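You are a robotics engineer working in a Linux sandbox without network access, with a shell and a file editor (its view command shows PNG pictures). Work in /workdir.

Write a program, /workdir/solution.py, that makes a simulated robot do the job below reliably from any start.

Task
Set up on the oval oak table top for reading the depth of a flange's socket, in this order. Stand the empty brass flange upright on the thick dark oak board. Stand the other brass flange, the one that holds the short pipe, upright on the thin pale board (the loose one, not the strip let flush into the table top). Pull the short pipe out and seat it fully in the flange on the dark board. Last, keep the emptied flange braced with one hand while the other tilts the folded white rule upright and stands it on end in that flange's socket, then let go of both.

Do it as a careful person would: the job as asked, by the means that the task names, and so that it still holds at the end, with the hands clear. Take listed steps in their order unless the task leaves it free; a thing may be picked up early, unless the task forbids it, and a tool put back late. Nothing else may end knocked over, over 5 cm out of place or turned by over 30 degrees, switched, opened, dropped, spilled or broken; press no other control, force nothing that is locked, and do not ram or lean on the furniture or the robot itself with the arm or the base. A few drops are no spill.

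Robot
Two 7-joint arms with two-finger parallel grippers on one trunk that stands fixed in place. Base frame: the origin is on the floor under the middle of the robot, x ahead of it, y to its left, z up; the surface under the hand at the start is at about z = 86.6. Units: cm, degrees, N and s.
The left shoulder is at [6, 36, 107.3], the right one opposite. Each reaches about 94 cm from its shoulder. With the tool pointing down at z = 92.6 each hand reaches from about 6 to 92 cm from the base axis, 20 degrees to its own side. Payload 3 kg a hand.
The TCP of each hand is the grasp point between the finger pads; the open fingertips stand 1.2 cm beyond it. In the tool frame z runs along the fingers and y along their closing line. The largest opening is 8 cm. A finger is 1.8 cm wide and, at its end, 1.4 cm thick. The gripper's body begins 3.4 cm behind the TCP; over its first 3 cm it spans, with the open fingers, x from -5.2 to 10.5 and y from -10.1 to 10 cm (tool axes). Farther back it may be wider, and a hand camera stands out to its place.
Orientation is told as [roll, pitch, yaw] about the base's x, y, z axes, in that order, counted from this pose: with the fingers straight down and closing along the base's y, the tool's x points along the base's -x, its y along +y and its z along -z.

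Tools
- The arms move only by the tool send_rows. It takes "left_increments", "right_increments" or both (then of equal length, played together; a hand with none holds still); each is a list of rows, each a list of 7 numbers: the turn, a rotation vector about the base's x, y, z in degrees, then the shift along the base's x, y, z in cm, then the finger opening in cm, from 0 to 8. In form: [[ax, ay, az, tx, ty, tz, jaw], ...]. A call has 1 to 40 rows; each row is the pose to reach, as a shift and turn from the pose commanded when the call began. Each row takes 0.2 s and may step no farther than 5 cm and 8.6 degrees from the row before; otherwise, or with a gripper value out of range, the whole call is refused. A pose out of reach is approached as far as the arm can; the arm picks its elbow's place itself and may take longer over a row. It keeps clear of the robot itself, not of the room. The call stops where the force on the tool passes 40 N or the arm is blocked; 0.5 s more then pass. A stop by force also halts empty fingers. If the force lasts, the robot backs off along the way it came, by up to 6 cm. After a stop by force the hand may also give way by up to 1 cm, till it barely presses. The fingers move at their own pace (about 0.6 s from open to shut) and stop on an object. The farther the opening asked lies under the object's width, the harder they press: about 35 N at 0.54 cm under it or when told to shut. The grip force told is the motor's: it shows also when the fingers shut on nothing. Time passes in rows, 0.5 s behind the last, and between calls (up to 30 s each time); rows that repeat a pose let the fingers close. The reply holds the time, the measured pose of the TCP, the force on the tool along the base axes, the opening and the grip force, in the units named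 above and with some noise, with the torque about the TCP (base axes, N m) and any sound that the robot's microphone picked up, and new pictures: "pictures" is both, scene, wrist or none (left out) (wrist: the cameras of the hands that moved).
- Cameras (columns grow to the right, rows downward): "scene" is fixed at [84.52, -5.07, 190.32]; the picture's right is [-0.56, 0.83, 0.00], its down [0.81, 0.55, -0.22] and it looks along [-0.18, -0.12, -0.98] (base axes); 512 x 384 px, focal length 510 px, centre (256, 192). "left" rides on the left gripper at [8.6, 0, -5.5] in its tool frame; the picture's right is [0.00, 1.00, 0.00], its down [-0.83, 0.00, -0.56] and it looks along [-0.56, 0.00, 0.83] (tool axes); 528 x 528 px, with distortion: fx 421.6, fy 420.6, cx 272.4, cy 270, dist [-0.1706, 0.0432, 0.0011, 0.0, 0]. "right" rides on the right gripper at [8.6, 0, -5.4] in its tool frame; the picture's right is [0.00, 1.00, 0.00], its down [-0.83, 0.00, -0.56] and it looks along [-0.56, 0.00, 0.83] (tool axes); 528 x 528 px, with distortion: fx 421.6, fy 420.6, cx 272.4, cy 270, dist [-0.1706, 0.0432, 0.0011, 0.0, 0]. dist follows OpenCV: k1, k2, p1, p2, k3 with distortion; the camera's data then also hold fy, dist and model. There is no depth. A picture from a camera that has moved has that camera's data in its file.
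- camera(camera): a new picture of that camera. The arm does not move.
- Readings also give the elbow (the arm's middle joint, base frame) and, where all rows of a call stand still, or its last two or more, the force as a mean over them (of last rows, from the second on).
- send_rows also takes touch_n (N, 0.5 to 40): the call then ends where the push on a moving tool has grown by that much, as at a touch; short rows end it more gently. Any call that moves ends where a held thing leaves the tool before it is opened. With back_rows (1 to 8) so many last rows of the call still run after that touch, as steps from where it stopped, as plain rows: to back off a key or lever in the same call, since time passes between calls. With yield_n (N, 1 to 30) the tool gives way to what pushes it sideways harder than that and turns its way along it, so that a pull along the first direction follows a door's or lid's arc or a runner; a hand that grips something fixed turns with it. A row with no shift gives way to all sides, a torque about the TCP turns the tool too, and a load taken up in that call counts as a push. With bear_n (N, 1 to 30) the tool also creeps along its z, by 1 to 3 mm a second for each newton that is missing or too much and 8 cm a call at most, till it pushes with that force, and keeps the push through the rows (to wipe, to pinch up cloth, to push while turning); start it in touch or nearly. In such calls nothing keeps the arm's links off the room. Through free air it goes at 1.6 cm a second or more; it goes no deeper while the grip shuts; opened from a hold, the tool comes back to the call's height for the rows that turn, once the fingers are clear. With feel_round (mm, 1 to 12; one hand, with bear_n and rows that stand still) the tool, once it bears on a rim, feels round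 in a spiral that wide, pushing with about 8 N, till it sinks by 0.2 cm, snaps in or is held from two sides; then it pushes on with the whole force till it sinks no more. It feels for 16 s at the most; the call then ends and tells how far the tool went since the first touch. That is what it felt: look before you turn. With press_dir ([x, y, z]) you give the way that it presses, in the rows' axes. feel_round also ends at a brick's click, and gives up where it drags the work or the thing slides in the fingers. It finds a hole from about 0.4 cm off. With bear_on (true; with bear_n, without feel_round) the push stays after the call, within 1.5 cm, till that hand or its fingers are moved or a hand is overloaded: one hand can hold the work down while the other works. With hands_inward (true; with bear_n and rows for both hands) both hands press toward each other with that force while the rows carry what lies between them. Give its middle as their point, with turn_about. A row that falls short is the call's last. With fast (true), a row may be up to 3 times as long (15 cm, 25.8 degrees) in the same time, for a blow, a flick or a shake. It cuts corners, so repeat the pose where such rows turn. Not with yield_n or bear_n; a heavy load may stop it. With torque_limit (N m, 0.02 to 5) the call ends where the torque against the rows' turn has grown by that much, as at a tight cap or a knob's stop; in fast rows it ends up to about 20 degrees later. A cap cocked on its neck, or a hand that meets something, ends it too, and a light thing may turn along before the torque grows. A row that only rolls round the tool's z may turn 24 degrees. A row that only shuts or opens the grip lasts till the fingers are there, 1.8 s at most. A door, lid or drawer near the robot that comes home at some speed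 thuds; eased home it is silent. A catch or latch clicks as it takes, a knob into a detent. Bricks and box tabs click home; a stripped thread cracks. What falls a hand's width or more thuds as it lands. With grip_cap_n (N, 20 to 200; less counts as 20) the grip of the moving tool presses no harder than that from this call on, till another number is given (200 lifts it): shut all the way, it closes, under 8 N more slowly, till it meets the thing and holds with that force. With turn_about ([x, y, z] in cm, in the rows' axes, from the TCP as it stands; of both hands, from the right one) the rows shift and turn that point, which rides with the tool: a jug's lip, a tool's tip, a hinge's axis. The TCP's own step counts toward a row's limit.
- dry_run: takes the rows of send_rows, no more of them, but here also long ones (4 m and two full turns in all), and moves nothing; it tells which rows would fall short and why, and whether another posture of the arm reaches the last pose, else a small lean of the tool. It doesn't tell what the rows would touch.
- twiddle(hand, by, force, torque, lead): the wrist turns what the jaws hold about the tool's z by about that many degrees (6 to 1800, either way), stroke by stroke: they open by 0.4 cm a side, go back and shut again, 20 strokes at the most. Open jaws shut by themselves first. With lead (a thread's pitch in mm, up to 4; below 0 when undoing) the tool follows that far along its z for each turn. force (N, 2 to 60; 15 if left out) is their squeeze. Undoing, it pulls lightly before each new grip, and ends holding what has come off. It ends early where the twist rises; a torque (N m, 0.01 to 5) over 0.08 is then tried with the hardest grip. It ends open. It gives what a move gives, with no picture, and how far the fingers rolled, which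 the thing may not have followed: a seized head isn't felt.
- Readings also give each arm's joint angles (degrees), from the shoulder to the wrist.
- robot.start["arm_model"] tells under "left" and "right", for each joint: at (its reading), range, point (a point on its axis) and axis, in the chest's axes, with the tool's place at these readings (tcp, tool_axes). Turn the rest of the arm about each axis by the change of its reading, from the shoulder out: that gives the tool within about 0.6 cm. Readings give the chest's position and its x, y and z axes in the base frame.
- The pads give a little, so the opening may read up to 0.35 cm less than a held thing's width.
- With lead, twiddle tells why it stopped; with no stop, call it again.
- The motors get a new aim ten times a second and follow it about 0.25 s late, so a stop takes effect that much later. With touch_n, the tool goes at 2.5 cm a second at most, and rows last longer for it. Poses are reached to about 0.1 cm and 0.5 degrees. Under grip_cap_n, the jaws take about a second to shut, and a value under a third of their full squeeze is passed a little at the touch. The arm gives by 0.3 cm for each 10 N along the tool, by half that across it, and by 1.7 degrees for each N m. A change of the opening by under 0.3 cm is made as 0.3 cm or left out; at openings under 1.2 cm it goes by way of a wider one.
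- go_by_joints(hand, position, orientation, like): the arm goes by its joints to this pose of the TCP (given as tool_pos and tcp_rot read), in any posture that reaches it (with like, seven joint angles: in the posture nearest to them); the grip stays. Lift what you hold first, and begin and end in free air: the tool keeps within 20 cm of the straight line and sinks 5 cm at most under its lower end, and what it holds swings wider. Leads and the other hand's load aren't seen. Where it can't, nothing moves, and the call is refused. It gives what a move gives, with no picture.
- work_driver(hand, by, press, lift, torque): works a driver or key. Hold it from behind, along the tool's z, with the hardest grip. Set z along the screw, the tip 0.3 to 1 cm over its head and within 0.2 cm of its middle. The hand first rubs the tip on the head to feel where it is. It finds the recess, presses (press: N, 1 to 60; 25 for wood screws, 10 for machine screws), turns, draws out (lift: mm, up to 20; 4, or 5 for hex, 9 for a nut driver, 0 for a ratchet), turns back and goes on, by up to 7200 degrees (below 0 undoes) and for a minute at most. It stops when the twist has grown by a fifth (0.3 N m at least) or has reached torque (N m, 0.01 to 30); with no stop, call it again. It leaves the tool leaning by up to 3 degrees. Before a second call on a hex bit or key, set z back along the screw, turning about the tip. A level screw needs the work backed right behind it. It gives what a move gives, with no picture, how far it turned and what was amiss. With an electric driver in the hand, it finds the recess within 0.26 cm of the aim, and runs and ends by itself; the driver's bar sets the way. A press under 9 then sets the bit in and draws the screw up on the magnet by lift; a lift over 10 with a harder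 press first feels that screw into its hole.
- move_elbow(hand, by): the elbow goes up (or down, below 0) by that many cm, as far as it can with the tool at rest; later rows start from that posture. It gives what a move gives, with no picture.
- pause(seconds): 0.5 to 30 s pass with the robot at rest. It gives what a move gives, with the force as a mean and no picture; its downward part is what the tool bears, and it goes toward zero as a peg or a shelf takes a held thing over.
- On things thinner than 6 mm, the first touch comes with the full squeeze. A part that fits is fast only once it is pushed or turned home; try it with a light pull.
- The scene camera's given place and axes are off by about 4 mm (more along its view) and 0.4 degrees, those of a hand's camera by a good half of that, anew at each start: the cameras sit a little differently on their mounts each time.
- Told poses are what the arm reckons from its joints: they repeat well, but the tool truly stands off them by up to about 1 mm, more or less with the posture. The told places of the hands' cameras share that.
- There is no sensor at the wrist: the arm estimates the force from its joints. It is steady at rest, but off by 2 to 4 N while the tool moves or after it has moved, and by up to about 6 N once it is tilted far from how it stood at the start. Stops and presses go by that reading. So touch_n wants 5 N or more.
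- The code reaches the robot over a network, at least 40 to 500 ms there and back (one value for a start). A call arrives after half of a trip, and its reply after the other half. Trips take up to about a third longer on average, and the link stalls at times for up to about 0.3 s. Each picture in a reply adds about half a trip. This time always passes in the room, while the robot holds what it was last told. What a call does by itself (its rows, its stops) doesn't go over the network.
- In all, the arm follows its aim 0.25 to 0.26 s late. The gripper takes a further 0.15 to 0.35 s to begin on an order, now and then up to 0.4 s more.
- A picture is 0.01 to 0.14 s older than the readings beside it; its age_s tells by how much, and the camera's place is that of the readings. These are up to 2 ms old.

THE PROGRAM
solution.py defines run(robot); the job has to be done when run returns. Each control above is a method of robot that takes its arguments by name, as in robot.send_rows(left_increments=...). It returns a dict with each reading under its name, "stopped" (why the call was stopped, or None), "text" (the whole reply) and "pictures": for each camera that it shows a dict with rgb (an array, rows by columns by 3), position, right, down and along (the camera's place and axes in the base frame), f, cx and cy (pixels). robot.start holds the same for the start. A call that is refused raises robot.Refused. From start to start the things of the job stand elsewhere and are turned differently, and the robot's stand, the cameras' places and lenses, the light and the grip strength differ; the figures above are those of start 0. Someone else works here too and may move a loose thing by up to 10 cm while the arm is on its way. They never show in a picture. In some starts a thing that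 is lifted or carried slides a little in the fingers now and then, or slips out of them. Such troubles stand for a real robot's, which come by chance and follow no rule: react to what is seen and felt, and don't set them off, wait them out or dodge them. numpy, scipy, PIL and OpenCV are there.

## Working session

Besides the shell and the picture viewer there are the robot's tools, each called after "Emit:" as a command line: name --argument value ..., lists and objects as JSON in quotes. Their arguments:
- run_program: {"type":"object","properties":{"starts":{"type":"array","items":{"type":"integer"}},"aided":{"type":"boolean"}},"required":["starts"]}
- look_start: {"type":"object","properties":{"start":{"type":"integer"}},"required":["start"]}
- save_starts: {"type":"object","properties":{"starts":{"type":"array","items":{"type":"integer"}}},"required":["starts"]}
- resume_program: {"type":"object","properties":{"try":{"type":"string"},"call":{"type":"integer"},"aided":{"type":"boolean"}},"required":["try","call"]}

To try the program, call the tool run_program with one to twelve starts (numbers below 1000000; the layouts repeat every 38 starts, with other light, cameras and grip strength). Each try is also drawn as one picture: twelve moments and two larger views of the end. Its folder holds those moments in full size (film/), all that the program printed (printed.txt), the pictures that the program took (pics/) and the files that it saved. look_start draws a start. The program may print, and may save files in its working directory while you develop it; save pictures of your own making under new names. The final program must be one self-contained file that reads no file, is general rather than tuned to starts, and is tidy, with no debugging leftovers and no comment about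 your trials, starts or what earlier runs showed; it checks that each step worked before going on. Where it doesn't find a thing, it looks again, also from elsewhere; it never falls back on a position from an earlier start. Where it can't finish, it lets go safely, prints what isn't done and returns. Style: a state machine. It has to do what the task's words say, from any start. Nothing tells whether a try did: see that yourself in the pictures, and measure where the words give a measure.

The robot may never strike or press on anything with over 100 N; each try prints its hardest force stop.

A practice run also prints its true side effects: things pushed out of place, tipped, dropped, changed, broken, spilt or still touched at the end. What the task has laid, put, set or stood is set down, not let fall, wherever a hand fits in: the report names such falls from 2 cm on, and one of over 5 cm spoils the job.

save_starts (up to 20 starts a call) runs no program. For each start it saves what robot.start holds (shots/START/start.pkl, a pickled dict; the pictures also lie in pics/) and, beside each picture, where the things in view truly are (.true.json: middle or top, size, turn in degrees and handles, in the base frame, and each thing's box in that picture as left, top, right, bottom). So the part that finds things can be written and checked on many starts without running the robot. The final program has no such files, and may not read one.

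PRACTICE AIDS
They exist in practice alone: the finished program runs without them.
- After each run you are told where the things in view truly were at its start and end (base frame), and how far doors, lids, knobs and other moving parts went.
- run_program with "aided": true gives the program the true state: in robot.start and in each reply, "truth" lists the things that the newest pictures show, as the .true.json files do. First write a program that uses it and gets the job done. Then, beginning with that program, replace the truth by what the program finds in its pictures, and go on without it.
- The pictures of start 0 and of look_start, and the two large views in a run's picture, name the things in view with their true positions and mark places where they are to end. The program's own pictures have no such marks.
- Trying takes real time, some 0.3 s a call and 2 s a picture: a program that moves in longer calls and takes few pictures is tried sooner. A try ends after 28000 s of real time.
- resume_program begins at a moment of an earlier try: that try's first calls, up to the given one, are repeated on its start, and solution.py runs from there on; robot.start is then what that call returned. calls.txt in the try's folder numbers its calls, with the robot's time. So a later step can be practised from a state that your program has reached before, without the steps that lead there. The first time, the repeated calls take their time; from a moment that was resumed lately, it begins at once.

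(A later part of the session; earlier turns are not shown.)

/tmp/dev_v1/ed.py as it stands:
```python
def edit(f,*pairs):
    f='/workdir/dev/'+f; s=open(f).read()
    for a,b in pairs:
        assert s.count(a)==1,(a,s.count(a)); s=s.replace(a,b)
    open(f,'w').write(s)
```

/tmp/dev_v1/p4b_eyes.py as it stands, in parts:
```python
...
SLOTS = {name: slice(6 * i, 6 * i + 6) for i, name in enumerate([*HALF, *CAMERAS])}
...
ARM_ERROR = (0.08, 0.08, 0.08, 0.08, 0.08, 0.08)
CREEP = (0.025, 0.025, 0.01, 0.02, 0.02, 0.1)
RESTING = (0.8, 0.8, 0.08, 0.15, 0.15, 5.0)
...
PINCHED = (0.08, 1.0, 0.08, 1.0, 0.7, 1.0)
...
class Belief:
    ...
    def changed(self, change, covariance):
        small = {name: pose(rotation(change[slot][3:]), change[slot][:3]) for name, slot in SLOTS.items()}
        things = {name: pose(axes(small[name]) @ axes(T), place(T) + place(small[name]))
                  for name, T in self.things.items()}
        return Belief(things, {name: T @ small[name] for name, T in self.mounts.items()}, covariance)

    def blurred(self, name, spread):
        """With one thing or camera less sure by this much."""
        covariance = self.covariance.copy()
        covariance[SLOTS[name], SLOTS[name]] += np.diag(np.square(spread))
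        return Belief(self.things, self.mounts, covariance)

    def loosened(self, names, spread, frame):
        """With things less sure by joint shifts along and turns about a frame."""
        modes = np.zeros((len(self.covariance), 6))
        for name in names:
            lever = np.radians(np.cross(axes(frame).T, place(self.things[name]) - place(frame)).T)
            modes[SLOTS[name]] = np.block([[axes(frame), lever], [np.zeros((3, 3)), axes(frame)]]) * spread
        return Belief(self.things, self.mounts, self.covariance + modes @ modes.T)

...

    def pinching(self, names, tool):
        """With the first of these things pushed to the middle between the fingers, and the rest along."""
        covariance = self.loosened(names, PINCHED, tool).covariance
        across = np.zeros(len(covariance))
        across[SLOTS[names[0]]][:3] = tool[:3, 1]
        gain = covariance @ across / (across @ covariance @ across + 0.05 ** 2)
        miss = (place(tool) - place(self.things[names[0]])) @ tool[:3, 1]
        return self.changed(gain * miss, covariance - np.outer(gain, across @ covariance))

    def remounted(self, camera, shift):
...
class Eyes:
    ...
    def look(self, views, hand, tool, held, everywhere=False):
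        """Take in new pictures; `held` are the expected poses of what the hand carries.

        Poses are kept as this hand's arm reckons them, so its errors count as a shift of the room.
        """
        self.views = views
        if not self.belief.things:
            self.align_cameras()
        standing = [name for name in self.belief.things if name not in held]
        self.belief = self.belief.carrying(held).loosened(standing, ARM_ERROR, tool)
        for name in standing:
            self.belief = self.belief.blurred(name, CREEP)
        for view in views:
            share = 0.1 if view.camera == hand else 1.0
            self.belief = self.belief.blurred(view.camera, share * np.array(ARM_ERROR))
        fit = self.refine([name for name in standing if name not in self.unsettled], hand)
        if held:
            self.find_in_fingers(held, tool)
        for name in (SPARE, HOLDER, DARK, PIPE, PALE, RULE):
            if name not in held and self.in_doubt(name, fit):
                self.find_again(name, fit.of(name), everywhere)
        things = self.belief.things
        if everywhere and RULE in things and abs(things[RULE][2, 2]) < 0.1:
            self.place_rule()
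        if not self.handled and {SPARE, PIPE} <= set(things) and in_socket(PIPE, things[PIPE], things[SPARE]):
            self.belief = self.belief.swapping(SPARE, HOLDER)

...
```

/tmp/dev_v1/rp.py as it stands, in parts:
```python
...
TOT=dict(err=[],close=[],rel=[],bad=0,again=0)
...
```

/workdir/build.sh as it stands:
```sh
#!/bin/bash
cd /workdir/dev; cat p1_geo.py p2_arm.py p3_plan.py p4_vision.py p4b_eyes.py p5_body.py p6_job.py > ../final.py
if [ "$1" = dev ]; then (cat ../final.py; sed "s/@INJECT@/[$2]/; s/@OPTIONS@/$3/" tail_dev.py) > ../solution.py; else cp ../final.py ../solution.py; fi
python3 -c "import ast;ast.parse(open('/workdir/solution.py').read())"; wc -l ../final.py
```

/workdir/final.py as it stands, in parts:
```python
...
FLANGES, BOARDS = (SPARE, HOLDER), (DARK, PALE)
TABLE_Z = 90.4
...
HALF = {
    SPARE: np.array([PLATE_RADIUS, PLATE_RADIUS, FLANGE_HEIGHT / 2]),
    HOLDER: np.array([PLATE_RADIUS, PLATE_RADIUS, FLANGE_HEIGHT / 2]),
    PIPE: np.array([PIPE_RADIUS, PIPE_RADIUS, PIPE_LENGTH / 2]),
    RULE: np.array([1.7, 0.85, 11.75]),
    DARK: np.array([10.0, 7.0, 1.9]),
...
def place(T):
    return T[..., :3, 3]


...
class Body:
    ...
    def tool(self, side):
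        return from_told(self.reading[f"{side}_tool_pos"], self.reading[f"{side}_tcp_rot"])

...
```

```bash
cd /workdir; cat dev/rp.py; cat dev/sum.py; cat dev/ed.py; cat dev/zl.py; ls runs | tail -60 | tr '\n' ' '
```

```text
"""replay the looks of runs with the current vision"""
exec(open('/workdir/dev/vt.py').read())
import glob,os
for k,v in os.environ.items():
    if k.startswith('V_'): globals()[k[2:]]=eval(v)
TOT=dict(err=[],close=[],rel=[],bad=0,again=0)
def tool_of(v):
    # the tool's pose from its camera's
    C=pose(np.array([[0,1,0],[-.829,0,-.559],[-.559,0,.829]]).T,[8.6,0,-5.45]); return v.told@inverse(C)
def replay(run,verbose,upto=99):
    e=Eyes(); prev=None; n=len(glob.glob(f'/workdir/runs/{run}/look*.pkl')); agains=[]; bad=[]; rel=[]
    old=e.find_again; oldg=e.guesses
    def again(name,*a,**kw): agains.append((k,name[:6])); old(name,*a,**kw)
    def guesses(name,last,*a):
        if k==0 and name!=PIPE: return [[(rec['after'][name],RESTING,0)]]
        return oldg(name,last,*a)
    e.find_again=again; e.guesses=guesses; washeld=set()
    for k in range(min(n,upto)):
        rec,pics,views,e0=load_look(run,k); held={}; cams=[v.camera for v in views]
        hand=rec.get('hand') or ('right' if 'right' in cams else 'left'); tool=rec['tool'] if rec['tool'] is not None else tool_of(views[cams.index(hand)])
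        if rec['held'] and not washeld:
            for name in rec['held']: e.belief.things[name]=likest(name,e.belief.things[name],e0.belief.things[name])
            e.took_hold(list(rec['held']),ptool); load={nm:inverse(ptool)@e.belief.things[nm] for nm in rec['held']}
        if rec['held']: held={nm:tool@T for nm,T in load.items()}
        elif washeld or e0.unsettled-e.unsettled:
            e.left_hand({nm:e0.belief.things[nm]@inverse(prev[nm])@likest(nm,e.belief.things[nm],prev[nm]) for nm in washeld|(e0.unsettled-e.unsettled) if nm in e0.belief.things and nm in prev})
        washeld=set(held)
        e.look(views,hand,tool,held,rec['state']=='survey'); prev=rec['after']; s=''; err={}; ptool=tool
        load={nm:inverse(tool)@e.belief.things[nm] for nm in held}
        f=fit_outlines(list(e.belief.things),e.belief,[views[cams.index(hand)]]); TOT['close']+=list(f.matches)
        for nm,T in e.belief.things.items():
            g=f.of(nm); s+=' | %s %d/%d'%(nm.split()[nm in(PIPE,RULE)][:5],sum(g.matches),len(g.matches))
            if NAMES[nm] in rec['truth']:
                d=place(T)-rec['truth'][NAMES[nm]]['centre']-[0,0,0.04]; err[nm]=d; s+=' e%.2f'%length(d)
                if nm==rec['name']: TOT['err'].append(min(length(d),1))
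                if length(d)>0.7: bad.append((k,nm[:6],round(float(length(d)),1)))
        if PIPE in held and SPARE in err and PIPE in err and rec['state'] in('set_down',): rel.append((err[PIPE]-err[SPARE]).round(2).tolist()); TOT['rel'].append(err[PIPE]-err[SPARE])
        if verbose: print(k,rec['state'],s,place(e.belief.mounts['right']))
    TOT['bad']+=len(bad); TOT['again']+=len([a for a in agains if a[0]])
    if '-q' not in sys.argv:
        print(run,'mount',place(e.belief.mounts['right']),'again',' '.join('%d:%s'%a for a in agains if a[0])); print('  bad',bad[:12]); print('  pipe-flange',rel[:3],flush=True)
for pat in sys.argv[1:]:
    if pat[0]!='-':
        for d in sorted(glob.glob('/workdir/runs/'+pat)): replay(os.path.basename(d),'-v' in sys.argv)
print({k:v for k,v in os.environ.items() if k.startswith('V_')},'err %.3f  support %.3f rel rms %s bad %d again %d'%(np.mean(TOT['err']),np.mean(TOT['close']),np.sqrt(np.mean(np.square(TOT['rel']),0)).round(3),TOT['bad'],TOT['again']))
import sys,re,glob
for pat in sys.argv[1:]:
  for d in sorted(glob.glob(f'/workdir/runs/{pat}*')):
    try: L=open(d+'/trace.txt').read().split('\n')
    except OSError: print(d,'no trace'); continue
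    st=' '.join(l.split()[1][:4]+('' if l.split()[1]!='approach' else ':'+l.split()[2][:5]) for l in L if l.startswith('=='))
    st=re.sub(r'choo appr:(\w+) gras lift carr set_ rele',r'<\1>',st).replace('choo brac appr:folde gras lift carr set_ rele','<rule>')
    print('#####',d.split('/')[-1],st)
    for l in L:
        if '!!' in l or 'LOST' in l or ('feel_round' in l and l.startswith('  t')): print('  ',l.strip()[:170])
        elif '***' in l: print('  ',' '.join(l.split()[:2]),[p.strip() for p in l.split('|') if '***' in p])
    sets=[i for i,l in enumerate(L) if l.startswith('== set_down short')]
    for i in sets:
        j=next((k for k in range(i+1,len(L)) if L[k].startswith('==')),len(L)); n=sum("'touch_n': 7" in l for l in L[i:j])
        if n>1: print('   pipe sinks',n)
def edit(f,*pairs):
    f='/workdir/dev/'+f; s=open(f).read()
    for a,b in pairs:
        assert s.count(a)==1,(a,s.count(a)); s=s.replace(a,b)
    open(f,'w').write(s)
"""zl.py run name k[:cam] ... : re-run looks, zoom on a thing with the fitted outlines"""
exec(open('/workdir/dev/vt.py').read())
name={'S':SPARE,'H':HOLDER,'P':PIPE,'R':RULE,'D':DARK,'B':PALE}[sys.argv[2]]; ims=[]
for a in sys.argv[3:]:
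    k,cam=(a.split(':')+['right'])[:2]; rec,pics,views,e=load_look(sys.argv[1],int(k))
    e.look(views,rec['hand'],rec['tool'],rec['held'],rec['state']=='survey'); v=[v for v in views if v.camera==cam][0]; v.pose=v.told@e.belief.mounts[cam]
    im=draw(v,pics[cam]['rgb'],e.belief.things,3); px,ins=v.project(apply(e.belief.things[name],SKIN[name])); px=px[ins]*3
    c=(px.min(0)+px.max(0))/2; sz=max((px.max(0)-px.min(0)).max()+60,200); s=640/sz
    ims.append(cv2.warpAffine(im,np.array([[s,0,320-s*c[0]],[0,s,320-s*c[1]]]),(640,640),flags=cv2.INTER_AREA))
    print(k,{c:(place(T).round(2).tolist(),rotation_vector(axes(T)).round(2).tolist()) for c,T in e.belief.mounts.items()})
cv2.imwrite('/workdir/view/look.png',np.concatenate(ims,1))
012_start21 012_start22 012_start23 012_start33 013_start24 013_start26 013_start27 013_start28 013_start29 013_start30 014_start4 014_start8 015_start4 016_start4 017_start101 017_start102 017_start103 017_start104 017_start105 017_start106 017_start107 017_start108 017_start109 017_start110 017_start111 017_start112 023_start205 024_start210 024_start216 024_start223 024_start233 024_start247 024_start303 024_start306 024_start307 024_start308 024_start309 025_start1000 026_start1001 026_start1002 026_start1003 026_start1004 026_start1005 026_start1006 026_start1007 026_start1008 026_start1009 026_start1010 026_start1011 026_start1012 027_start1009 028_start1009 029_start400 029_start401 029_start402 029_start403 029_start404 029_start405 029_start406 029_start407 
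```

```bash
cd /workdir; export OMP_NUM_THREADS=1 OPENBLAS_NUM_THREADS=1; cat dev/vt.py; python3 - <<'E'
exec(open('/workdir/dev/ed.py').read())
edit('p4b_eyes.py',
('''    def pinching(self, names, tool):
        """With the first of these things pushed to the middle between the fingers, and the rest along."""
        covariance = self.loosened(names, PINCHED, tool).covariance
        across = np.zeros(len(covariance))
        across[SLOTS[names[0]]][:3] = tool[:3, 1]
        gain = covariance @ across / (across @ covariance @ across + 0.05 ** 2)
        miss = (place(tool) - place(self.things[names[0]])) @ tool[:3, 1]
        return self.changed(gain * miss, covariance - np.outer(gain, across @ covariance))
''','''    def knowing(self, name, point, direction, spread):
        """With a thing's middle known to lie level with a point along one direction."""
        row = np.zeros(len(self.covariance))
        row[SLOTS[name]][:3] = direction
        gain = self.covariance @ row / (row @ self.covariance @ row + spread ** 2)
        miss = (point - place(self.things[name])) @ direction
        return self.changed(gain * miss, self.covariance - np.outer(gain, row @ self.covariance))

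    def pinching(self, names, tool):
        """With the first of these things pushed to the middle between the fingers, and the rest along."""
        return self.loosened(names, PINCHED, tool).knowing(names[0], place(tool), tool[:3, 1], 0.05)
'''),
('''            self.belief = self.belief.blurred(name, CREEP)
        for view''','''            self.belief = self.belief.blurred(name, CREEP)
            if name in BOARDS:
                self.belief = self.belief.knowing(name, (TABLE_Z + HALF[name][2]) * Z, Z, ON_TABLE)
        for view'''),
('''CREEP = (0.025''','''ON_TABLE = 0.15       # of the height of a board
CREEP = (0.025'''))
E
./build.sh; (V_ON_TABLE=0.1 python3 dev/rp.py '024_*' -q; V_ON_TABLE=0.3 python3 dev/rp.py '024_*' -q ) > /tmp/a.txt 2>&1 & (V_ON_TABLE=0.18 python3 dev/rp.py '024_*' -q; V_ON_TABLE=0.05 python3 dev/rp.py '024_*' -q) > /tmp/b.txt 2>&1; wait; cat /tmp/a.txt /tmp/b.txt
```

```text
import sys,time,pickle
sys.path.insert(0,'/workdir')
for f in ('p1_geo','p2_arm','p3_plan','p4_vision','p4b_eyes'): exec(open(f'/workdir/dev/{f}.py').read())
import truth as TR
from montage import montage
np.set_printoptions(precision=2,suppress=True,linewidth=200)
NAMES={SPARE:'spare flange',HOLDER:'pipe flange',PIPE:'short pipe',DARK:'dark oak sample',PALE:'thin test board',RULE:'folding rule'}
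def world_of(T):
    W={}
    for n,tn in NAMES.items():
        if tn not in T: continue
        t=T[tn]; c=np.array(t['centre'],float)
        if n==RULE:
            if t['foot_top_z'][1]-t['foot_top_z'][0]>20: R=np.eye(3)
            else: R=turn(Z,float(t['yaw']))@turn(Y,90.)@turn(Z,90.*(t['tilt']>45))
        elif n in STACKS: R=np.eye(3); c[2]=t['foot_top_z'][0]+HALF[n][2]
        else: R=turn(Z,t['yaw']+90.*(n==DARK))
        W[n]=pose(R,c)
    return W
def balls_of(arms,r):
    b=[arms[s].balls(np.array(r[s+'_joint angles'],float),r[s+'_width']) for s in('left','right')]
    return tuple(np.concatenate(x) for x in zip(*b))
def draw(view,rgb,W,scale=2):
    im=cv2.resize(cv2.cvtColor(rgb,cv2.COLOR_RGB2BGR),None,fx=scale,fy=scale,interpolation=cv2.INTER_CUBIC)
    for n,T in W.items():
        p,a,sh=OUTLINES[n].seen_from(view.eye,T,0); rays=p-view.eye
        sh&=view.free_range(unit(rays),W.items(),0.22)>length(rays)-0.4
        px,ins=view.project(p)
        for q in px[sh&ins]: cv2.circle(im,tuple(np.round(((q+.5)*scale-.5)*16).astype(int).tolist()),20,(255,0,0) if n!=PIPE else (0,0,255),-1,cv2.LINE_AA,4)
    return im
def fresh():
    sp=np.concatenate([LOOSE]*6+[MOUNTING[c] for c in CAMERAS])
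    return Belief({}, {c:np.eye(4) for c in CAMERAS}, np.diag(sp**2))
def rect(view,rgb,name,T,W,step=0.02,reach=25):
    """profiles per stretch as colour strips"""
    points,across,shown=OUTLINES[name].seen_from(view.eye,T,0); rays=points-view.eye
    shown&=view.free_range(unit(rays),W.items(),0.22)>length(rays)-0.4
    o=OUTLINES[name]; sg=np.sign(dot(across,(o.a+o.b)@axes(T).T))
    off=step*np.arange(-reach,reach+1)
    px,ins=view.project(points[:,:,None]+off[:,None]*(across*sg[...,None])[:,:,None]); shown&=ins.all(-1)
    im=cv2.remap(cv2.cvtColor(rgb,cv2.COLOR_RGB2BGR),px.reshape(-1,len(off),2).astype(np.float32),None,cv2.INTER_LINEAR)
    im[~shown.ravel()]=0
    im=cv2.resize(im,None,fx=3,fy=4,interpolation=cv2.INTER_NEAREST); im[::3,reach*3+1]=(255,0,0)
    return im
def load_look(run,k):
    import glob
    rec=pickle.load(open(f'/workdir/runs/{run}/look%02d.pkl'%k,'rb'))
    pics={c:dict(p,rgb=cv2.imdecode(p['rgb'],1)) for c,p in rec['pics'].items()}
    views=[View(c,p,rec['balls']) for c,p in pics.items()]
    th,mo,cov,ha,un=rec['before'][:5]
    e=Eyes(); e.belief=Belief(dict(th),dict(mo),cov.copy()); e.handled=set(ha); e.unsettled=set(un)
    return rec,pics,views,e
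def show_look(run,ks,out='/workdir/view/look.png',scale=1.25,which='after'):
    ims=[]
    for k in ks:
        rec,pics,views,e=load_look(run,k); row=[]
        for v in views:
            v.pose=v.told@rec.get('mounts',e.belief.mounts)[v.camera]
            im=draw(v,pics[v.camera]['rgb'],rec[which] if which=='after' else e.belief.things,scale)
            pad=np.zeros((int(528*scale),int(528*scale),3),np.uint8); pad[:im.shape[0],:im.shape[1]]=im; row.append(pad)
        ims.append(np.concatenate(row,1))
    w=max(i.shape[1] for i in ims)
    cv2.imwrite(out,np.concatenate([np.pad(i,((0,0),(0,w-i.shape[1]),(0,0))) for i in ims],0))
1931 ../final.py
{'V_ON_TABLE': '0.1'} err 0.143  support 0.899 rel rms [0.07 0.09 0.07] bad 12 again 73
{'V_ON_TABLE': '0.3'} err 0.150  support 0.899 rel rms [0.05 0.08 0.07] bad 1 again 69
{'V_ON_TABLE': '0.18'} err 0.152  support 0.902 rel rms [0.07 0.09 0.08] bad 14 again 75
{'V_ON_TABLE': '0.05'} err 0.166  support 0.897 rel rms [0.07 0.11 0.06] bad 16 again 76
```

```bash
cd /workdir; export OMP_NUM_THREADS=1 OPENBLAS_NUM_THREADS=1; (V_ON_TABLE=0.18 python3 dev/rp.py '024_*' ) > /tmp/a.txt 2>&1 & (V_ON_TABLE=0.3 python3 dev/rp.py '024_*') > /tmp/b.txt 2>&1; wait; cat /tmp/a.txt /tmp/b.txt
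```

```text
024_start210 mount [ 0.11 -0.28 -0.54] again 2:folded 4:folded 5:empty  5:folded 6:folded 10:pipe f 10:short  14:folded 16:short  17:folded 25:folded
  bad [(4, 'folded', 0.7), (5, 'folded', 1.2), (6, 'folded', 1.5), (7, 'folded', 1.5), (8, 'folded', 1.5), (9, 'folded', 1.5), (10, 'folded', 1.5), (11, 'folded', 1.5), (12, 'folded', 1.6), (13, 'folded', 1.6), (14, 'folded', 2.8), (15, 'folded', 2.8)]
  pipe-flange [[-0.07, 0.11, 0.11]]
024_start216 mount [-0.17  0.08 -0.28] again 5:empty  10:pipe f 10:short  16:short  21:folded 25:folded
  bad []
  pipe-flange [[-0.01, 0.13, 0.07]]
024_start223 mount [-0.23 -0.06 -0.4 ] again 5:empty  9:pipe f 9:short  11:folded 12:pipe f 12:short  15:folded 17:pipe f 17:short  23:short  27:folded 36:folded
  bad []
  pipe-flange [[0.01, 0.05, 0.05]]
024_start233 mount [-0.07  0.24 -0.59] again 2:empty  8:empty  13:pipe f 13:short  19:short  28:folded
  bad []
  pipe-flange [[0.05, 0.03, 0.01]]
024_start247 mount [-0.06 -0.03 -0.27] again 5:empty  10:pipe f 10:short  16:short  25:folded
  bad []
  pipe-flange [[-0.05, -0.01, 0.04]]
024_start303 mount [ 0.23  0.02 -0.57] again 2:empty  8:empty  13:pipe f 13:short  19:short  28:folded 29:folded
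  bad [(28, 'folded', 1.6)]
  pipe-flange [[0.19, 0.04, -0.19]]
024_start306 mount [-0.17  0.07 -0.1 ] again 5:empty  10:pipe f 10:short  16:short  25:folded
  bad []
  pipe-flange [[0.06, 0.08, -0.0]]
024_start307 mount [-0.2  -0.01 -0.54] again 5:empty  10:pipe f 10:short  16:short  16:folded 24:pipe f 26:folded
  bad []
  pipe-flange [[0.06, -0.09, 0.07]]
024_start308 mount [-0.16 -0.24 -0.18] again 2:folded 4:empty  9:empty  11:folded 12:folded 14:folded 17:pipe f 17:short  23:short  32:folded
  bad []
  pipe-flange [[0.01, 0.11, 0.01], [-0.04, 0.14, 0.07], [0.01, 0.08, 0.11]]
024_start309 mount [0.03 0.01 0.42] again 5:empty  10:pipe f 10:short  12:folded 16:short  25:folded
  bad []
  pipe-flange [[-0.01, 0.11, 0.03]]
{'V_ON_TABLE': '0.18'} err 0.152  support 0.902 rel rms [0.07 0.09 0.08] bad 14 again 75
024_start210 mount [ 0.09 -0.29 -0.42] again 2:folded 5:empty  10:pipe f 10:short  16:short  25:folded
  bad []
  pipe-flange [[-0.07, 0.11, 0.13]]
024_start216 mount [-0.14  0.09 -0.26] again 5:empty  10:pipe f 10:short  16:short  21:folded 25:folded
  bad []
  pipe-flange [[-0.01, 0.13, 0.07]]
024_start223 mount [-0.23 -0.06 -0.4 ] again 5:empty  9:pipe f 9:short  11:folded 12:pipe f 12:short  15:folded 17:pipe f 17:short  23:short  27:folded 36:folded
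  bad []
  pipe-flange [[0.01, 0.05, 0.05]]
024_start233 mount [-0.07  0.21 -0.54] again 2:empty  8:empty  13:pipe f 13:short  19:short  28:folded
  bad []
  pipe-flange [[0.04, 0.03, 0.04]]
024_start247 mount [-0.06 -0.04 -0.24] again 5:empty  10:pipe f 10:short  16:short  25:folded
  bad []
  pipe-flange [[-0.05, -0.01, 0.05]]
024_start303 mount [ 0.21  0.02 -0.51] again 2:empty  8:empty  13:pipe f 13:short  19:short  28:folded
  bad []
  pipe-flange [[0.13, -0.0, -0.01]]
024_start306 mount [-0.17  0.08 -0.05] again 5:empty  10:pipe f 10:short  16:short  25:folded
  bad []
  pipe-flange [[0.05, 0.07, 0.05]]
024_start307 mount [-0.2  -0.05 -0.48] again 5:empty  10:pipe f 10:short  16:short  16:folded 19:folded 26:folded
  bad []
  pipe-flange [[0.04, -0.09, 0.08]]
024_start308 mount [-0.17 -0.27 -0.21] again 2:folded 4:empty  9:empty  11:folded 12:folded 14:folded 17:pipe f 17:short  23:short  32:folded
  bad [(3, 'empty ', 0.7)]
  pipe-flange [[0.01, 0.12, 0.03], [-0.05, 0.1, 0.09], [0.01, 0.06, 0.11]]
024_start309 mount [0.03 0.   0.44] again 5:empty  10:pipe f 10:short  12:folded 16:short  25:folded
  bad []
  pipe-flange [[-0.01, 0.11, 0.04]]
{'V_ON_TABLE': '0.3'} err 0.150  support 0.899 rel rms [0.05 0.08 0.07] bad 1 again 69
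```

```bash
cd /workdir; export OMP_NUM_THREADS=1 OPENBLAS_NUM_THREADS=1; python3 - <<'E'
s=open('/workdir/dev/rp.py').read()
s=s.replace("TOT=dict(err=[],","TOT=dict(z=[],err=[],").replace("                if nm==rec['name']:","                if nm in BOARDS: TOT['z'].append(d[2])\n                if nm==rec['name']:")
s+="print('board z error quantiles',np.quantile(TOT['z'],[0.01,0.1,0.5,0.9,0.99]))\n"
open('/workdir/dev/rp.py','w').write(s)
E
(V_ON_TABLE=100 python3 dev/rp.py '029_start40[0-3]' -q; V_ON_TABLE=0.18 python3 dev/rp.py '029_start40[0-3]' -q ) > /tmp/a.txt 2>&1 & (V_ON_TABLE=0.3 python3 dev/rp.py '029_start40[0-3]' -q;V_ON_TABLE=0.1 python3 dev/rp.py '029_start40[0-3]' -q) > /tmp/b.txt 2>&1; wait; cat /tmp/a.txt /tmp/b.txt
```

```text
{'V_ON_TABLE': '100'} err 0.188  support 0.886 rel rms [0.09 0.03 0.16] bad 0 again 42
board z error quantiles [-0.38 -0.31 -0.14 -0.05  0.01]
{'V_ON_TABLE': '0.18'} err 0.154  support 0.884 rel rms [0.06 0.03 0.14] bad 0 again 40
board z error quantiles [-0.13 -0.1  -0.06 -0.03 -0.01]
{'V_ON_TABLE': '0.3'} err 0.152  support 0.887 rel rms [0.07 0.02 0.15] bad 0 again 39
board z error quantiles [-0.19 -0.14 -0.09 -0.04 -0.01]
{'V_ON_TABLE': '0.1'} err 0.155  support 0.882 rel rms [0.07 0.03 0.12] bad 1 again 43
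board z error quantiles [-0.09 -0.07 -0.04 -0.03 -0.01]
```

```bash
cd /workdir; python3 dev/sum.py 029_start404 029_start405 029_start407 029_start401 | cut -c1-260
```

```text
##### 029_start404 surv <empty> <pipe> choo appr:short gras lift carr reco surv <short> surv choo brac appr:folde gras lift carr reco rero carr set_ reco put_ reco surv choo brac appr:folde gras reco surv <rule> surv choo fini
   !! INJECTED slip short pipe foot z 103.0 [ 69.5 -32.1 108.9] after 25.2
   !! TROUBLE the right hand injected slip
   !! INJECTED slip folded rule foot z 100.3 [ 61.   -9.3 112.1] after 14.5
   !! TROUBLE the right hand injected slip
   look 33 ['rule 11/15 e7.84 *** (0.02 -0.04 7.84 tilt 0.6/90)']
   look 34 ['rule 10/14 e7.81 *** (0.03 -0.01 7.81 tilt 0.4/90)']
   !! TROUBLE the right hand fell short by 1.3 cm
   look 35 ['rule 12/14 e7.80 *** (0.01 -0.00 7.80 tilt 0.7/90)']
   !! TROUBLE the right hand stopped in row 16 (right hand): the force on the tool passed its limit at 45 N (the readings are from after the stop); the commanded pose is now
   look 42 ['rule 6/8 e29.30 *** (10.01 -27.41 2.58 tilt 13.1/90)']
   !! TROUBLE the folded rule is not where it was
   look 50 ['rule 6/14 e4.05 *** (0.79 -1.01 3.84 tilt 16.9/92)']
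   look 51 ['rule 20/23 e2.77 *** (0.10 -0.03 2.77 tilt 0.9/91)']
   look 52 ['rule 21/23 e2.75 *** (0.13 0.04 2.75 tilt 0.4/91)']
   look 53 ['rule 19/19 e2.68 *** (0.08 -0.01 2.68 tilt 0.2/90)']
   look 54 ['rule 21/23 e2.74 *** (0.07 -0.04 2.74 tilt 0.1/90)']
   look 55 ['rule 20/23 e2.66 *** (0.08 -0.00 2.66 tilt 0.3/90)']
   t540.2 send_rows right 2 {'bear_n': 9, 'feel_round': 3} [60.08, -9.65, 109.39] F [-1.8, -3.8, 7.9] w 1.68 36.6
   look 56 ['rule 18/18 e2.73 *** (0.03 0.05 2.73 tilt 0.4/90)']
##### 029_start405 surv choo appr:empty reco surv <empty> <pipe> choo appr:short gras lift carr reco surv <short> surv choo brac appr:folde gras lift carr reco rero carr set_ rele surv choo reco surv choo reco surv choo reco surv choo reco surv choo reco surv 
   !! TROUBLE the empty flange is not where it was
   !! INJECTED slip short pipe foot z 103.3 [ 80.7 -16.  109.2] after 19.6
   !! TROUBLE the right hand injected slip
   !! INJECTED slip folded rule foot z 100.4 [ 65.4 -15.7 112.2] after 5.5
   !! TROUBLE the right hand injected slip
   look 35 ['rule 17/23 e8.73 *** (-0.12 0.24 8.73 tilt 1.6/90)']
   look 36 ['rule 11/21 e9.01 *** (0.71 3.62 8.22 tilt 0.3/71)']
   look 37 ['rule 13/20 e8.67 *** (0.62 3.29 8.00 tilt 17.6/69)']
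   look 38 ['rule 13/21 e9.01 *** (0.94 4.29 7.87 tilt 0.5/68)']
   look 39 ['rule 11/21 e9.03 *** (0.92 4.31 7.89 tilt 0.5/68)']
   look 40 ['rule 11/21 e8.92 *** (0.92 4.27 7.77 tilt 0.2/67)']
   t320.8 send_rows right 2 {'bear_n': 9, 'feel_round': 3} [64.18, -5.15, 110.99] F [1.4, -0.9, 7.1] w 1.68 20.4
   look 41 ['rule 10/16 e9.06 *** (0.73 5.34 7.28 tilt 1.7/61)']
   look 42 ['rule 10/22 e8.97 *** (0.65 5.13 7.33 tilt 0.9/62)']
   look 43 ['rule 9/22 e9.03 *** (0.74 5.07 7.43 tilt 0.2/63)']
   t349.9 send_rows right 2 {'bear_n': 9, 'feel_round': 3} [64.38, -4.94, 111.08] F [0.2, -0.1, 5.1] w 1.68 20.0
   look 44 ['rule 8/15 e8.99 *** (0.49 5.31 7.24 tilt 1.5/61)']
   look 45 ['rule 11/15 e7.37 *** (0.48 4.95 5.43 tilt 2.5/61)']
   look 46 ['rule 11/15 e6.00 *** (0.63 4.58 3.83 tilt 1.9/64)']
   t381.8 send_rows right 2 {'bear_n': 9, 'feel_round': 3} [64.45, -4.72, 111.54] F [-2.3, -2.6, 5.4] w 1.68 20.1
   look 47 ['rule 8/15 e5.99 *** (0.43 4.59 3.83 tilt 0.7/65)']
   look 48 ['rule 13/24 e8.50 *** (-0.01 7.11 4.66 tilt 90.0/90)']
   look 49 ['rule 72/85 e1.33 *** (-0.06 -0.03 1.33 tilt 89.0/90)']
   !! TROUBLE no way found to move the folded rule
   look 50 ['rule 71/85 e1.31 *** (-0.05 -0.05 1.30 tilt 89.0/90)']
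   !! TROUBLE no way found to move the folded rule
   look 51 ['rule 71/85 e1.30 *** (-0.05 -0.06 1.29 tilt 89.0/90)']
   !! TROUBLE no way found to move the folded rule
   look 52 ['rule 73/85 e1.29 *** (-0.06 -0.07 1.29 tilt 89.0/90)']
   !! TROUBLE no way found to move the folded rule
   look 53 ['rule 70/85 e1.29 *** (-0.06 -0.08 1.29 tilt 89.0/90)']
   !! TROUBLE no way found to move the folded rule
   look 54 ['rule 71/85 e1.27 *** (-0.04 -0.10 1.26 tilt 89.0/90)']
   !! TROUBLE no way found to move the folded rule
   look 55 ['rule 69/85 e1.27 *** (-0.04 -0.11 1.26 tilt 89.0/90)']
   !! TROUBLE no way found to move the folded rule
   look 56 ['rule 73/85 e1.26 *** (-0.03 -0.12 1.26 tilt 89.0/90)']
   !! TROUBLE no way found to move the folded rule
   look 57 ['rule 70/85 e1.25 *** (-0.03 -0.12 1.25 tilt 89.0/90)']
##### 029_start407 surv <empty> choo appr:pipe gras lift put_ reco surv <pipe> choo appr:short gras lift carr reco surv <short> surv choo brac appr:folde gras lift carr reco rero carr reco surv <rule> surv choo fini
   !! TROUBLE the right hand stopped in row 2 (right hand): the held thing left the tool; the commanded pose is now the measured one
   !! INJECTED slip short pipe foot z 103.1 [ 72.7 -22.  109. ] after 13.3
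   !! TROUBLE the right hand injected slip
   !! INJECTED slip folded rule foot z 100.5 [ 66.5 -16.4 112.3] after 11.7
   !! TROUBLE the right hand injected slip
   look 38 ['rule 20/28 e3.90 *** (-0.95 0.52 3.75 tilt 2.7/85)']
   !! TROUBLE the right hand stopped in row 5 (right hand): the held thing left the tool; the commanded pose is now the measured one
##### 029_start401 surv <empty> <pipe> choo appr:short gras lift carr reco surv <short> surv choo brac appr:folde gras lift carr reco surv choo draw reco surv choo reco surv choo reco surv choo reco surv choo reco surv choo reco surv choo reco surv choo reco s
   !! INJECTED slip short pipe foot z 103.1 [ 70.2 -22.6 109. ] after 18.5
   !! TROUBLE the right hand injected slip
   !! INJECTED slip folded rule foot z 96.0 [ 73.2 -19.1 105.3] after 11.3
   !! TROUBLE the right hand injected slip
   !! TROUBLE no way found to move the folded rule
   !! TROUBLE no way found to move the folded rule
   !! TROUBLE no way found to move the folded rule
   !! TROUBLE no way found to move the folded rule
   !! TROUBLE no way found to move the folded rule
   !! TROUBLE no way found to move the folded rule
   !! TROUBLE no way found to move the folded rule
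```

```bash
cd /workdir; export OMP_NUM_THREADS=1 OPENBLAS_NUM_THREADS=1; sed -i 's/^ON_TABLE = 0.15 /ON_TABLE = 0.25 /' dev/p4b_eyes.py; cat dev/sl.py; python3 dev/sl.py 029_start405 48 49; grep -n "truth folded" runs/029_start405/trace.txt | tail -3; grep -n "look 4[89]" -B3 runs/029_start405/trace.txt | cut -c1-250
```

```text
exec(open('/workdir/dev/vt.py').read())
show_look(sys.argv[1],list(map(int,sys.argv[2:])))
317:       truth folded rule [64.1, -9.4, 101.7] 86.0 64 [90.4, 113.0] in hand [10.3  0.  -3.5]
320:       truth folded rule [64.1, -9.4, 101.8] 85.0 65 [90.4, 113.1] in hand [10.3  0.1 -3.4]
324:       truth folded rule [51.7, -18.4, 87.4] 108.0 90 [86.6, 88.3] in hand [ 25.9  11.7 -11.3]
325-  t389.7 send_rows right 10  [64.07, -15.73, 112.75] F [1.5, -0.2, -2.4] w 4.08 0.1  
326-  t390.5 send_rows right 1  [64.08, -15.72, 112.73] F [1.4, -0.2, -2.3] w 4.08 0.0  
327-       again folded rule found  3.5s
328:     look 48 ['s', 'r']  | empty 18/18 e0.50 | hold 13/15 e0.26 (0.04 0.10 -0.23 tilt 0.2/0) | dark 22/22 e0.41 | tube 14/14 e0.33 | pale 5/9 e0.34 | rule 13/24 e8.50 *** (-0.01 7.11 4.66 tilt 90.0/90)
--
338-  t411.6 go_by_joints right 0  [57.03, -30.97, 129.99] F [-0.2, -0.2, -1.5] w 4.08 0.0  
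339-  t412.3 send_rows right 1  [57.03, -30.97, 130.0] F [-0.2, -0.3, -1.5] w 4.08 0.1  
340-       again folded rule found  10.8s
341:     look 49 ['s', 'r', 'l']  | empty 48/53 e0.50 | hold 63/70 e0.16 (0.06 -0.02 -0.15 tilt 0.2/0) | dark 67/70 e0.44 | tube 42/45 e0.34 | pale 38/48 e0.20 | rule 72/85 e1.33 *** (-0.06 -0.03 1.33 tilt 89.0/90)
```

View /workdir/view/look.png

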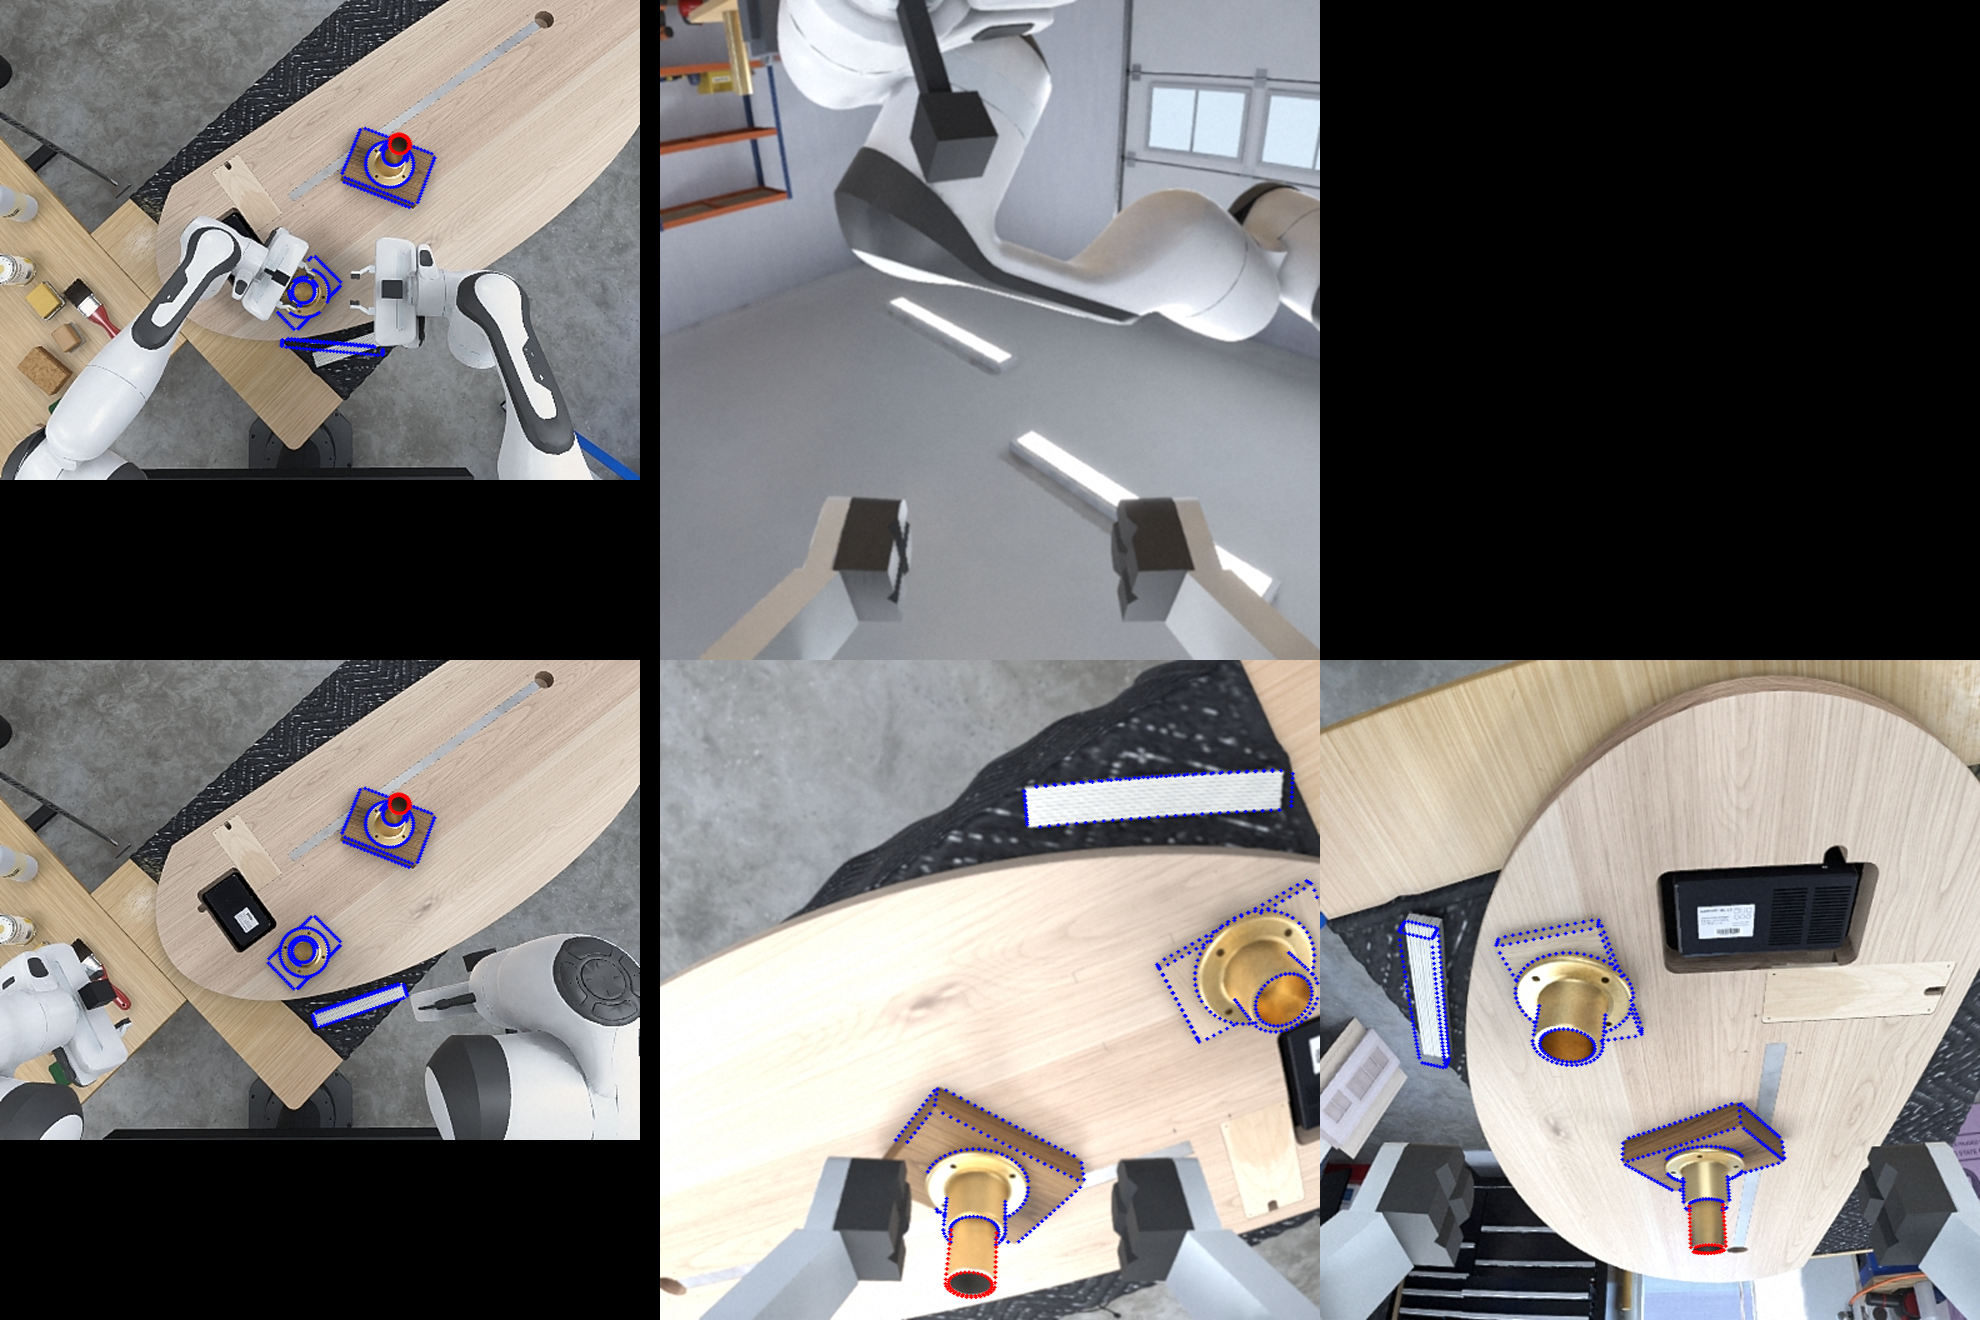

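```bash
cd /workdir; for d in runs/0{0,1,2}*; do f=$d/trace.txt; [ -f $f ] || continue; if grep -q "left the tool" $f; then grep -n "left the tool" $f | grep "^[0-9]*:  t" | while IFS= read -r l; do n=${l%%:*}; st=$(head -$n $f | grep "^==" | tail -1 | cut -c1-40); echo "${d#runs/} $st | $(echo "$l" | cut -c1-110)"; done; fi; done | cut -c1-190; grep -l "left the tool" runs/026*/printed.txt; grep -h "left the tool" runs/026*/printed.txt | cut -c1-140
```

```text
011_start6 == carry empty flange right cpu 21 | 58:  t75.1 send_rows right 18  [79.98, -18.15, 100.89] F [-1.9, 1.1, -0.7] w 0.33 0.1 stopped in row 5 (right 
012_start17 == carry folded rule right cpu 49 | 185:  t230.2 send_rows right 40  [59.17, -22.69, 111.82] F [1.7, 0.8, -2.5] w 0.0 22.7 the held thing left the
012_start18 == carry pipe flange right cpu 32 | 90:  t129.8 send_rows right 19  [74.99, -5.73, 99.38] F [-0.9, 1.3, -1.3] w 0.0 34.0 stopped in row 8 (right h
012_start18 == carry pipe flange right cpu 37 | 128:  t178.2 send_rows right 13  [71.24, -5.67, 98.83] F [-0.5, 0.3, 0.6] w 0.0 33.9 stopped in row 6 (right h
012_start18 == lift pipe flange right cpu 43 | 160:  t224.5 send_rows right 4  [74.8, -3.85, 98.26] F [-0.7, -1.9, 0.9] w 4.81 43.9 stopped in row 4 (right h
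012_start18 == carry short pipe right cpu 50 | 236:  t321.7 send_rows right 26  [67.15, -14.35, 112.33] F [-1.1, 0.2, 1.0] w 0.0 30.2 the held thing left the
012_start19 == lift short pipe right cpu 32 | 100:  t129.7 send_rows right 11  [60.59, -8.65, 107.19] F [-0.2, 0.0, 0.9] w 0.0 24.1 the held thing left the 
012_start20 == lift short pipe right cpu 32 | 102:  t146.1 send_rows right 11  [60.63, -8.54, 109.51] F [-0.8, 0.6, -1.0] w 0.0 15.9 the held thing left the
012_start20 == lift folded rule right cpu 49 | 180:  t265.9 send_rows right 4  [59.15, -29.13, 95.46] F [1.4, 0.1, -2.1] w 0.0 10.4 stopped in row 4 (right h
012_start21 == carry pipe flange right cpu 26 | 70:  t85.6 send_rows right 19  [83.44, -1.18, 98.74] F [0.5, 1.5, -0.7] w 4.79 37.6 the held thing left the to
012_start22 == carry short pipe right cpu 34 | 107:  t134.1 send_rows right 29  [65.58, -13.33, 112.49] F [-0.2, 0.4, 1.8] w 0.0 29.4 the held thing left the
012_start23 == carry pipe flange right cpu 25 | 67:  t85.6 send_rows right 19  [79.97, -4.54, 98.8] F [-1.7, 2.1, 1.3] w 0.0 33.1 stopped in row 4 (right hand
012_start23 == lift short pipe right cpu 36 | 140:  t167.1 send_rows right 11  [60.48, -8.34, 107.36] F [-2.0, 0.5, -1.1] w 0.0 31.9 stopped in row 8 (right
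012_start23 == carry folded rule right cpu 52 | 240:  t290.8 send_rows right 40  [60.95, -17.82, 109.69] F [-1.2, -0.2, -3.0] w 0.0 32.9 the held thing left t
012_start33 == carry pipe flange right cpu 27 | 69:  t91.5 send_rows right 21  [83.5, -3.23, 100.81] F [-0.4, 2.3, -2.5] w 4.8 21.9 the held thing left the to
017_start102 == lift pipe flange right cpu 28 | 113:  t125.1 send_rows right 4  [83.31, -3.51, 98.26] F [-4.1, -0.4, 3.5] w 4.76 40.3 stopped in row 4 (right 
017_start102 == lift short pipe right cpu 36 | 183:  t202.5 send_rows right 11  [60.61, -8.41, 108.27] F [-1.2, 0.4, 0.7] w 0.36 0.1 stopped in row 9 (right 
017_start103 == lift short pipe right cpu 25 | 102:  t111.2 send_rows right 11  [64.12, -12.12, 108.92] F [1.0, 0.7, -0.2] w 0.61 0.0 stopped in row 10 (righ
017_start103 == carry folded rule right cpu 39 | 188:  t218.8 send_rows right 40  [71.36, -28.03, 108.21] F [2.3, 1.6, -2.4] w 0.0 20.5 stopped in row 37 (righ
017_start106 == carry empty flange right cpu 13 | 32:  t39.4 send_rows right 18  [79.72, -18.36, 101.07] F [-1.9, 0.4, 0.2] w 0.0 30.0 stopped in row 7 (right h
017_start106 == carry empty flange right cpu 18 | 67:  t79.7 send_rows right 18  [79.12, -17.73, 100.96] F [0.0, 1.3, -0.7] w 5.54 0.2 stopped in row 6 (right h
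024_start223 == carry pipe flange right cpu 22 | 67:  t81.3 send_rows right 21  [82.86, -3.16, 102.13] F [-2.5, 2.3, 3.1] w 4.77 21.4 stopped in row 4 (right h
024_start223 == lift pipe flange right cpu 24 | 99:  t117.7 send_rows right 4  [83.34, -3.11, 98.34] F [-1.1, 2.8, 3.4] w 4.78 20.8 stopped in row 4 (right ha
024_start223 == lift folded rule right cpu 52 | 212:  t253.9 send_rows right 4  [74.61, -9.31, 95.4] F [-0.1, 0.9, 1.6] w 0.0 11.1 stopped in row 4 (right han
029_start402 == lift pipe flange right cpu 23 | 91:  t109.0 send_rows right 4  [83.36, -3.29, 98.24] F [1.0, -4.5, 3.6] w 5.62 1.4 stopped in row 4 (right han
029_start402 == lift short pipe right cpu 32 | 169:  t194.1 send_rows right 11  [60.58, -8.64, 107.72] F [1.9, -0.3, -0.2] w 0.0 19.0 stopped in row 8 (right
029_start407 == put_back pipe flange right cpu 22 | 72:  t85.4 send_rows right 2  [87.02, -7.51, 100.76] F [1.0, -3.3, -1.9] w 4.69 34.9 stopped in row 2 (right h
029_start407 == carry folded rule right cpu 49 | 263:  t314.6 send_rows right 9  [65.85, -15.54, 117.54] F [1.2, -2.3, -2.7] w 0.0 27.0 stopped in row 5 (right
runs/026_start1001/printed.txt
runs/026_start1007/printed.txt
runs/026_start1009/printed.txt
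carry: the right hand stopped in row 5 (right hand): the held thing left the tool; the commanded pose is now the measured one
carry: the right hand stopped in row 8 (right hand): the held thing left the tool; the commanded pose is now the measured one
carry: the right hand stopped in row 8 (right hand): the held thing left the tool; the commanded pose is now the measured one
lift: the right hand stopped in row 4 (right hand): the held thing left the tool; the commanded pose is now the measured one
carry: the right hand stopped in row 40 (right hand): the held thing left the tool; the commanded pose is now the measured one
```

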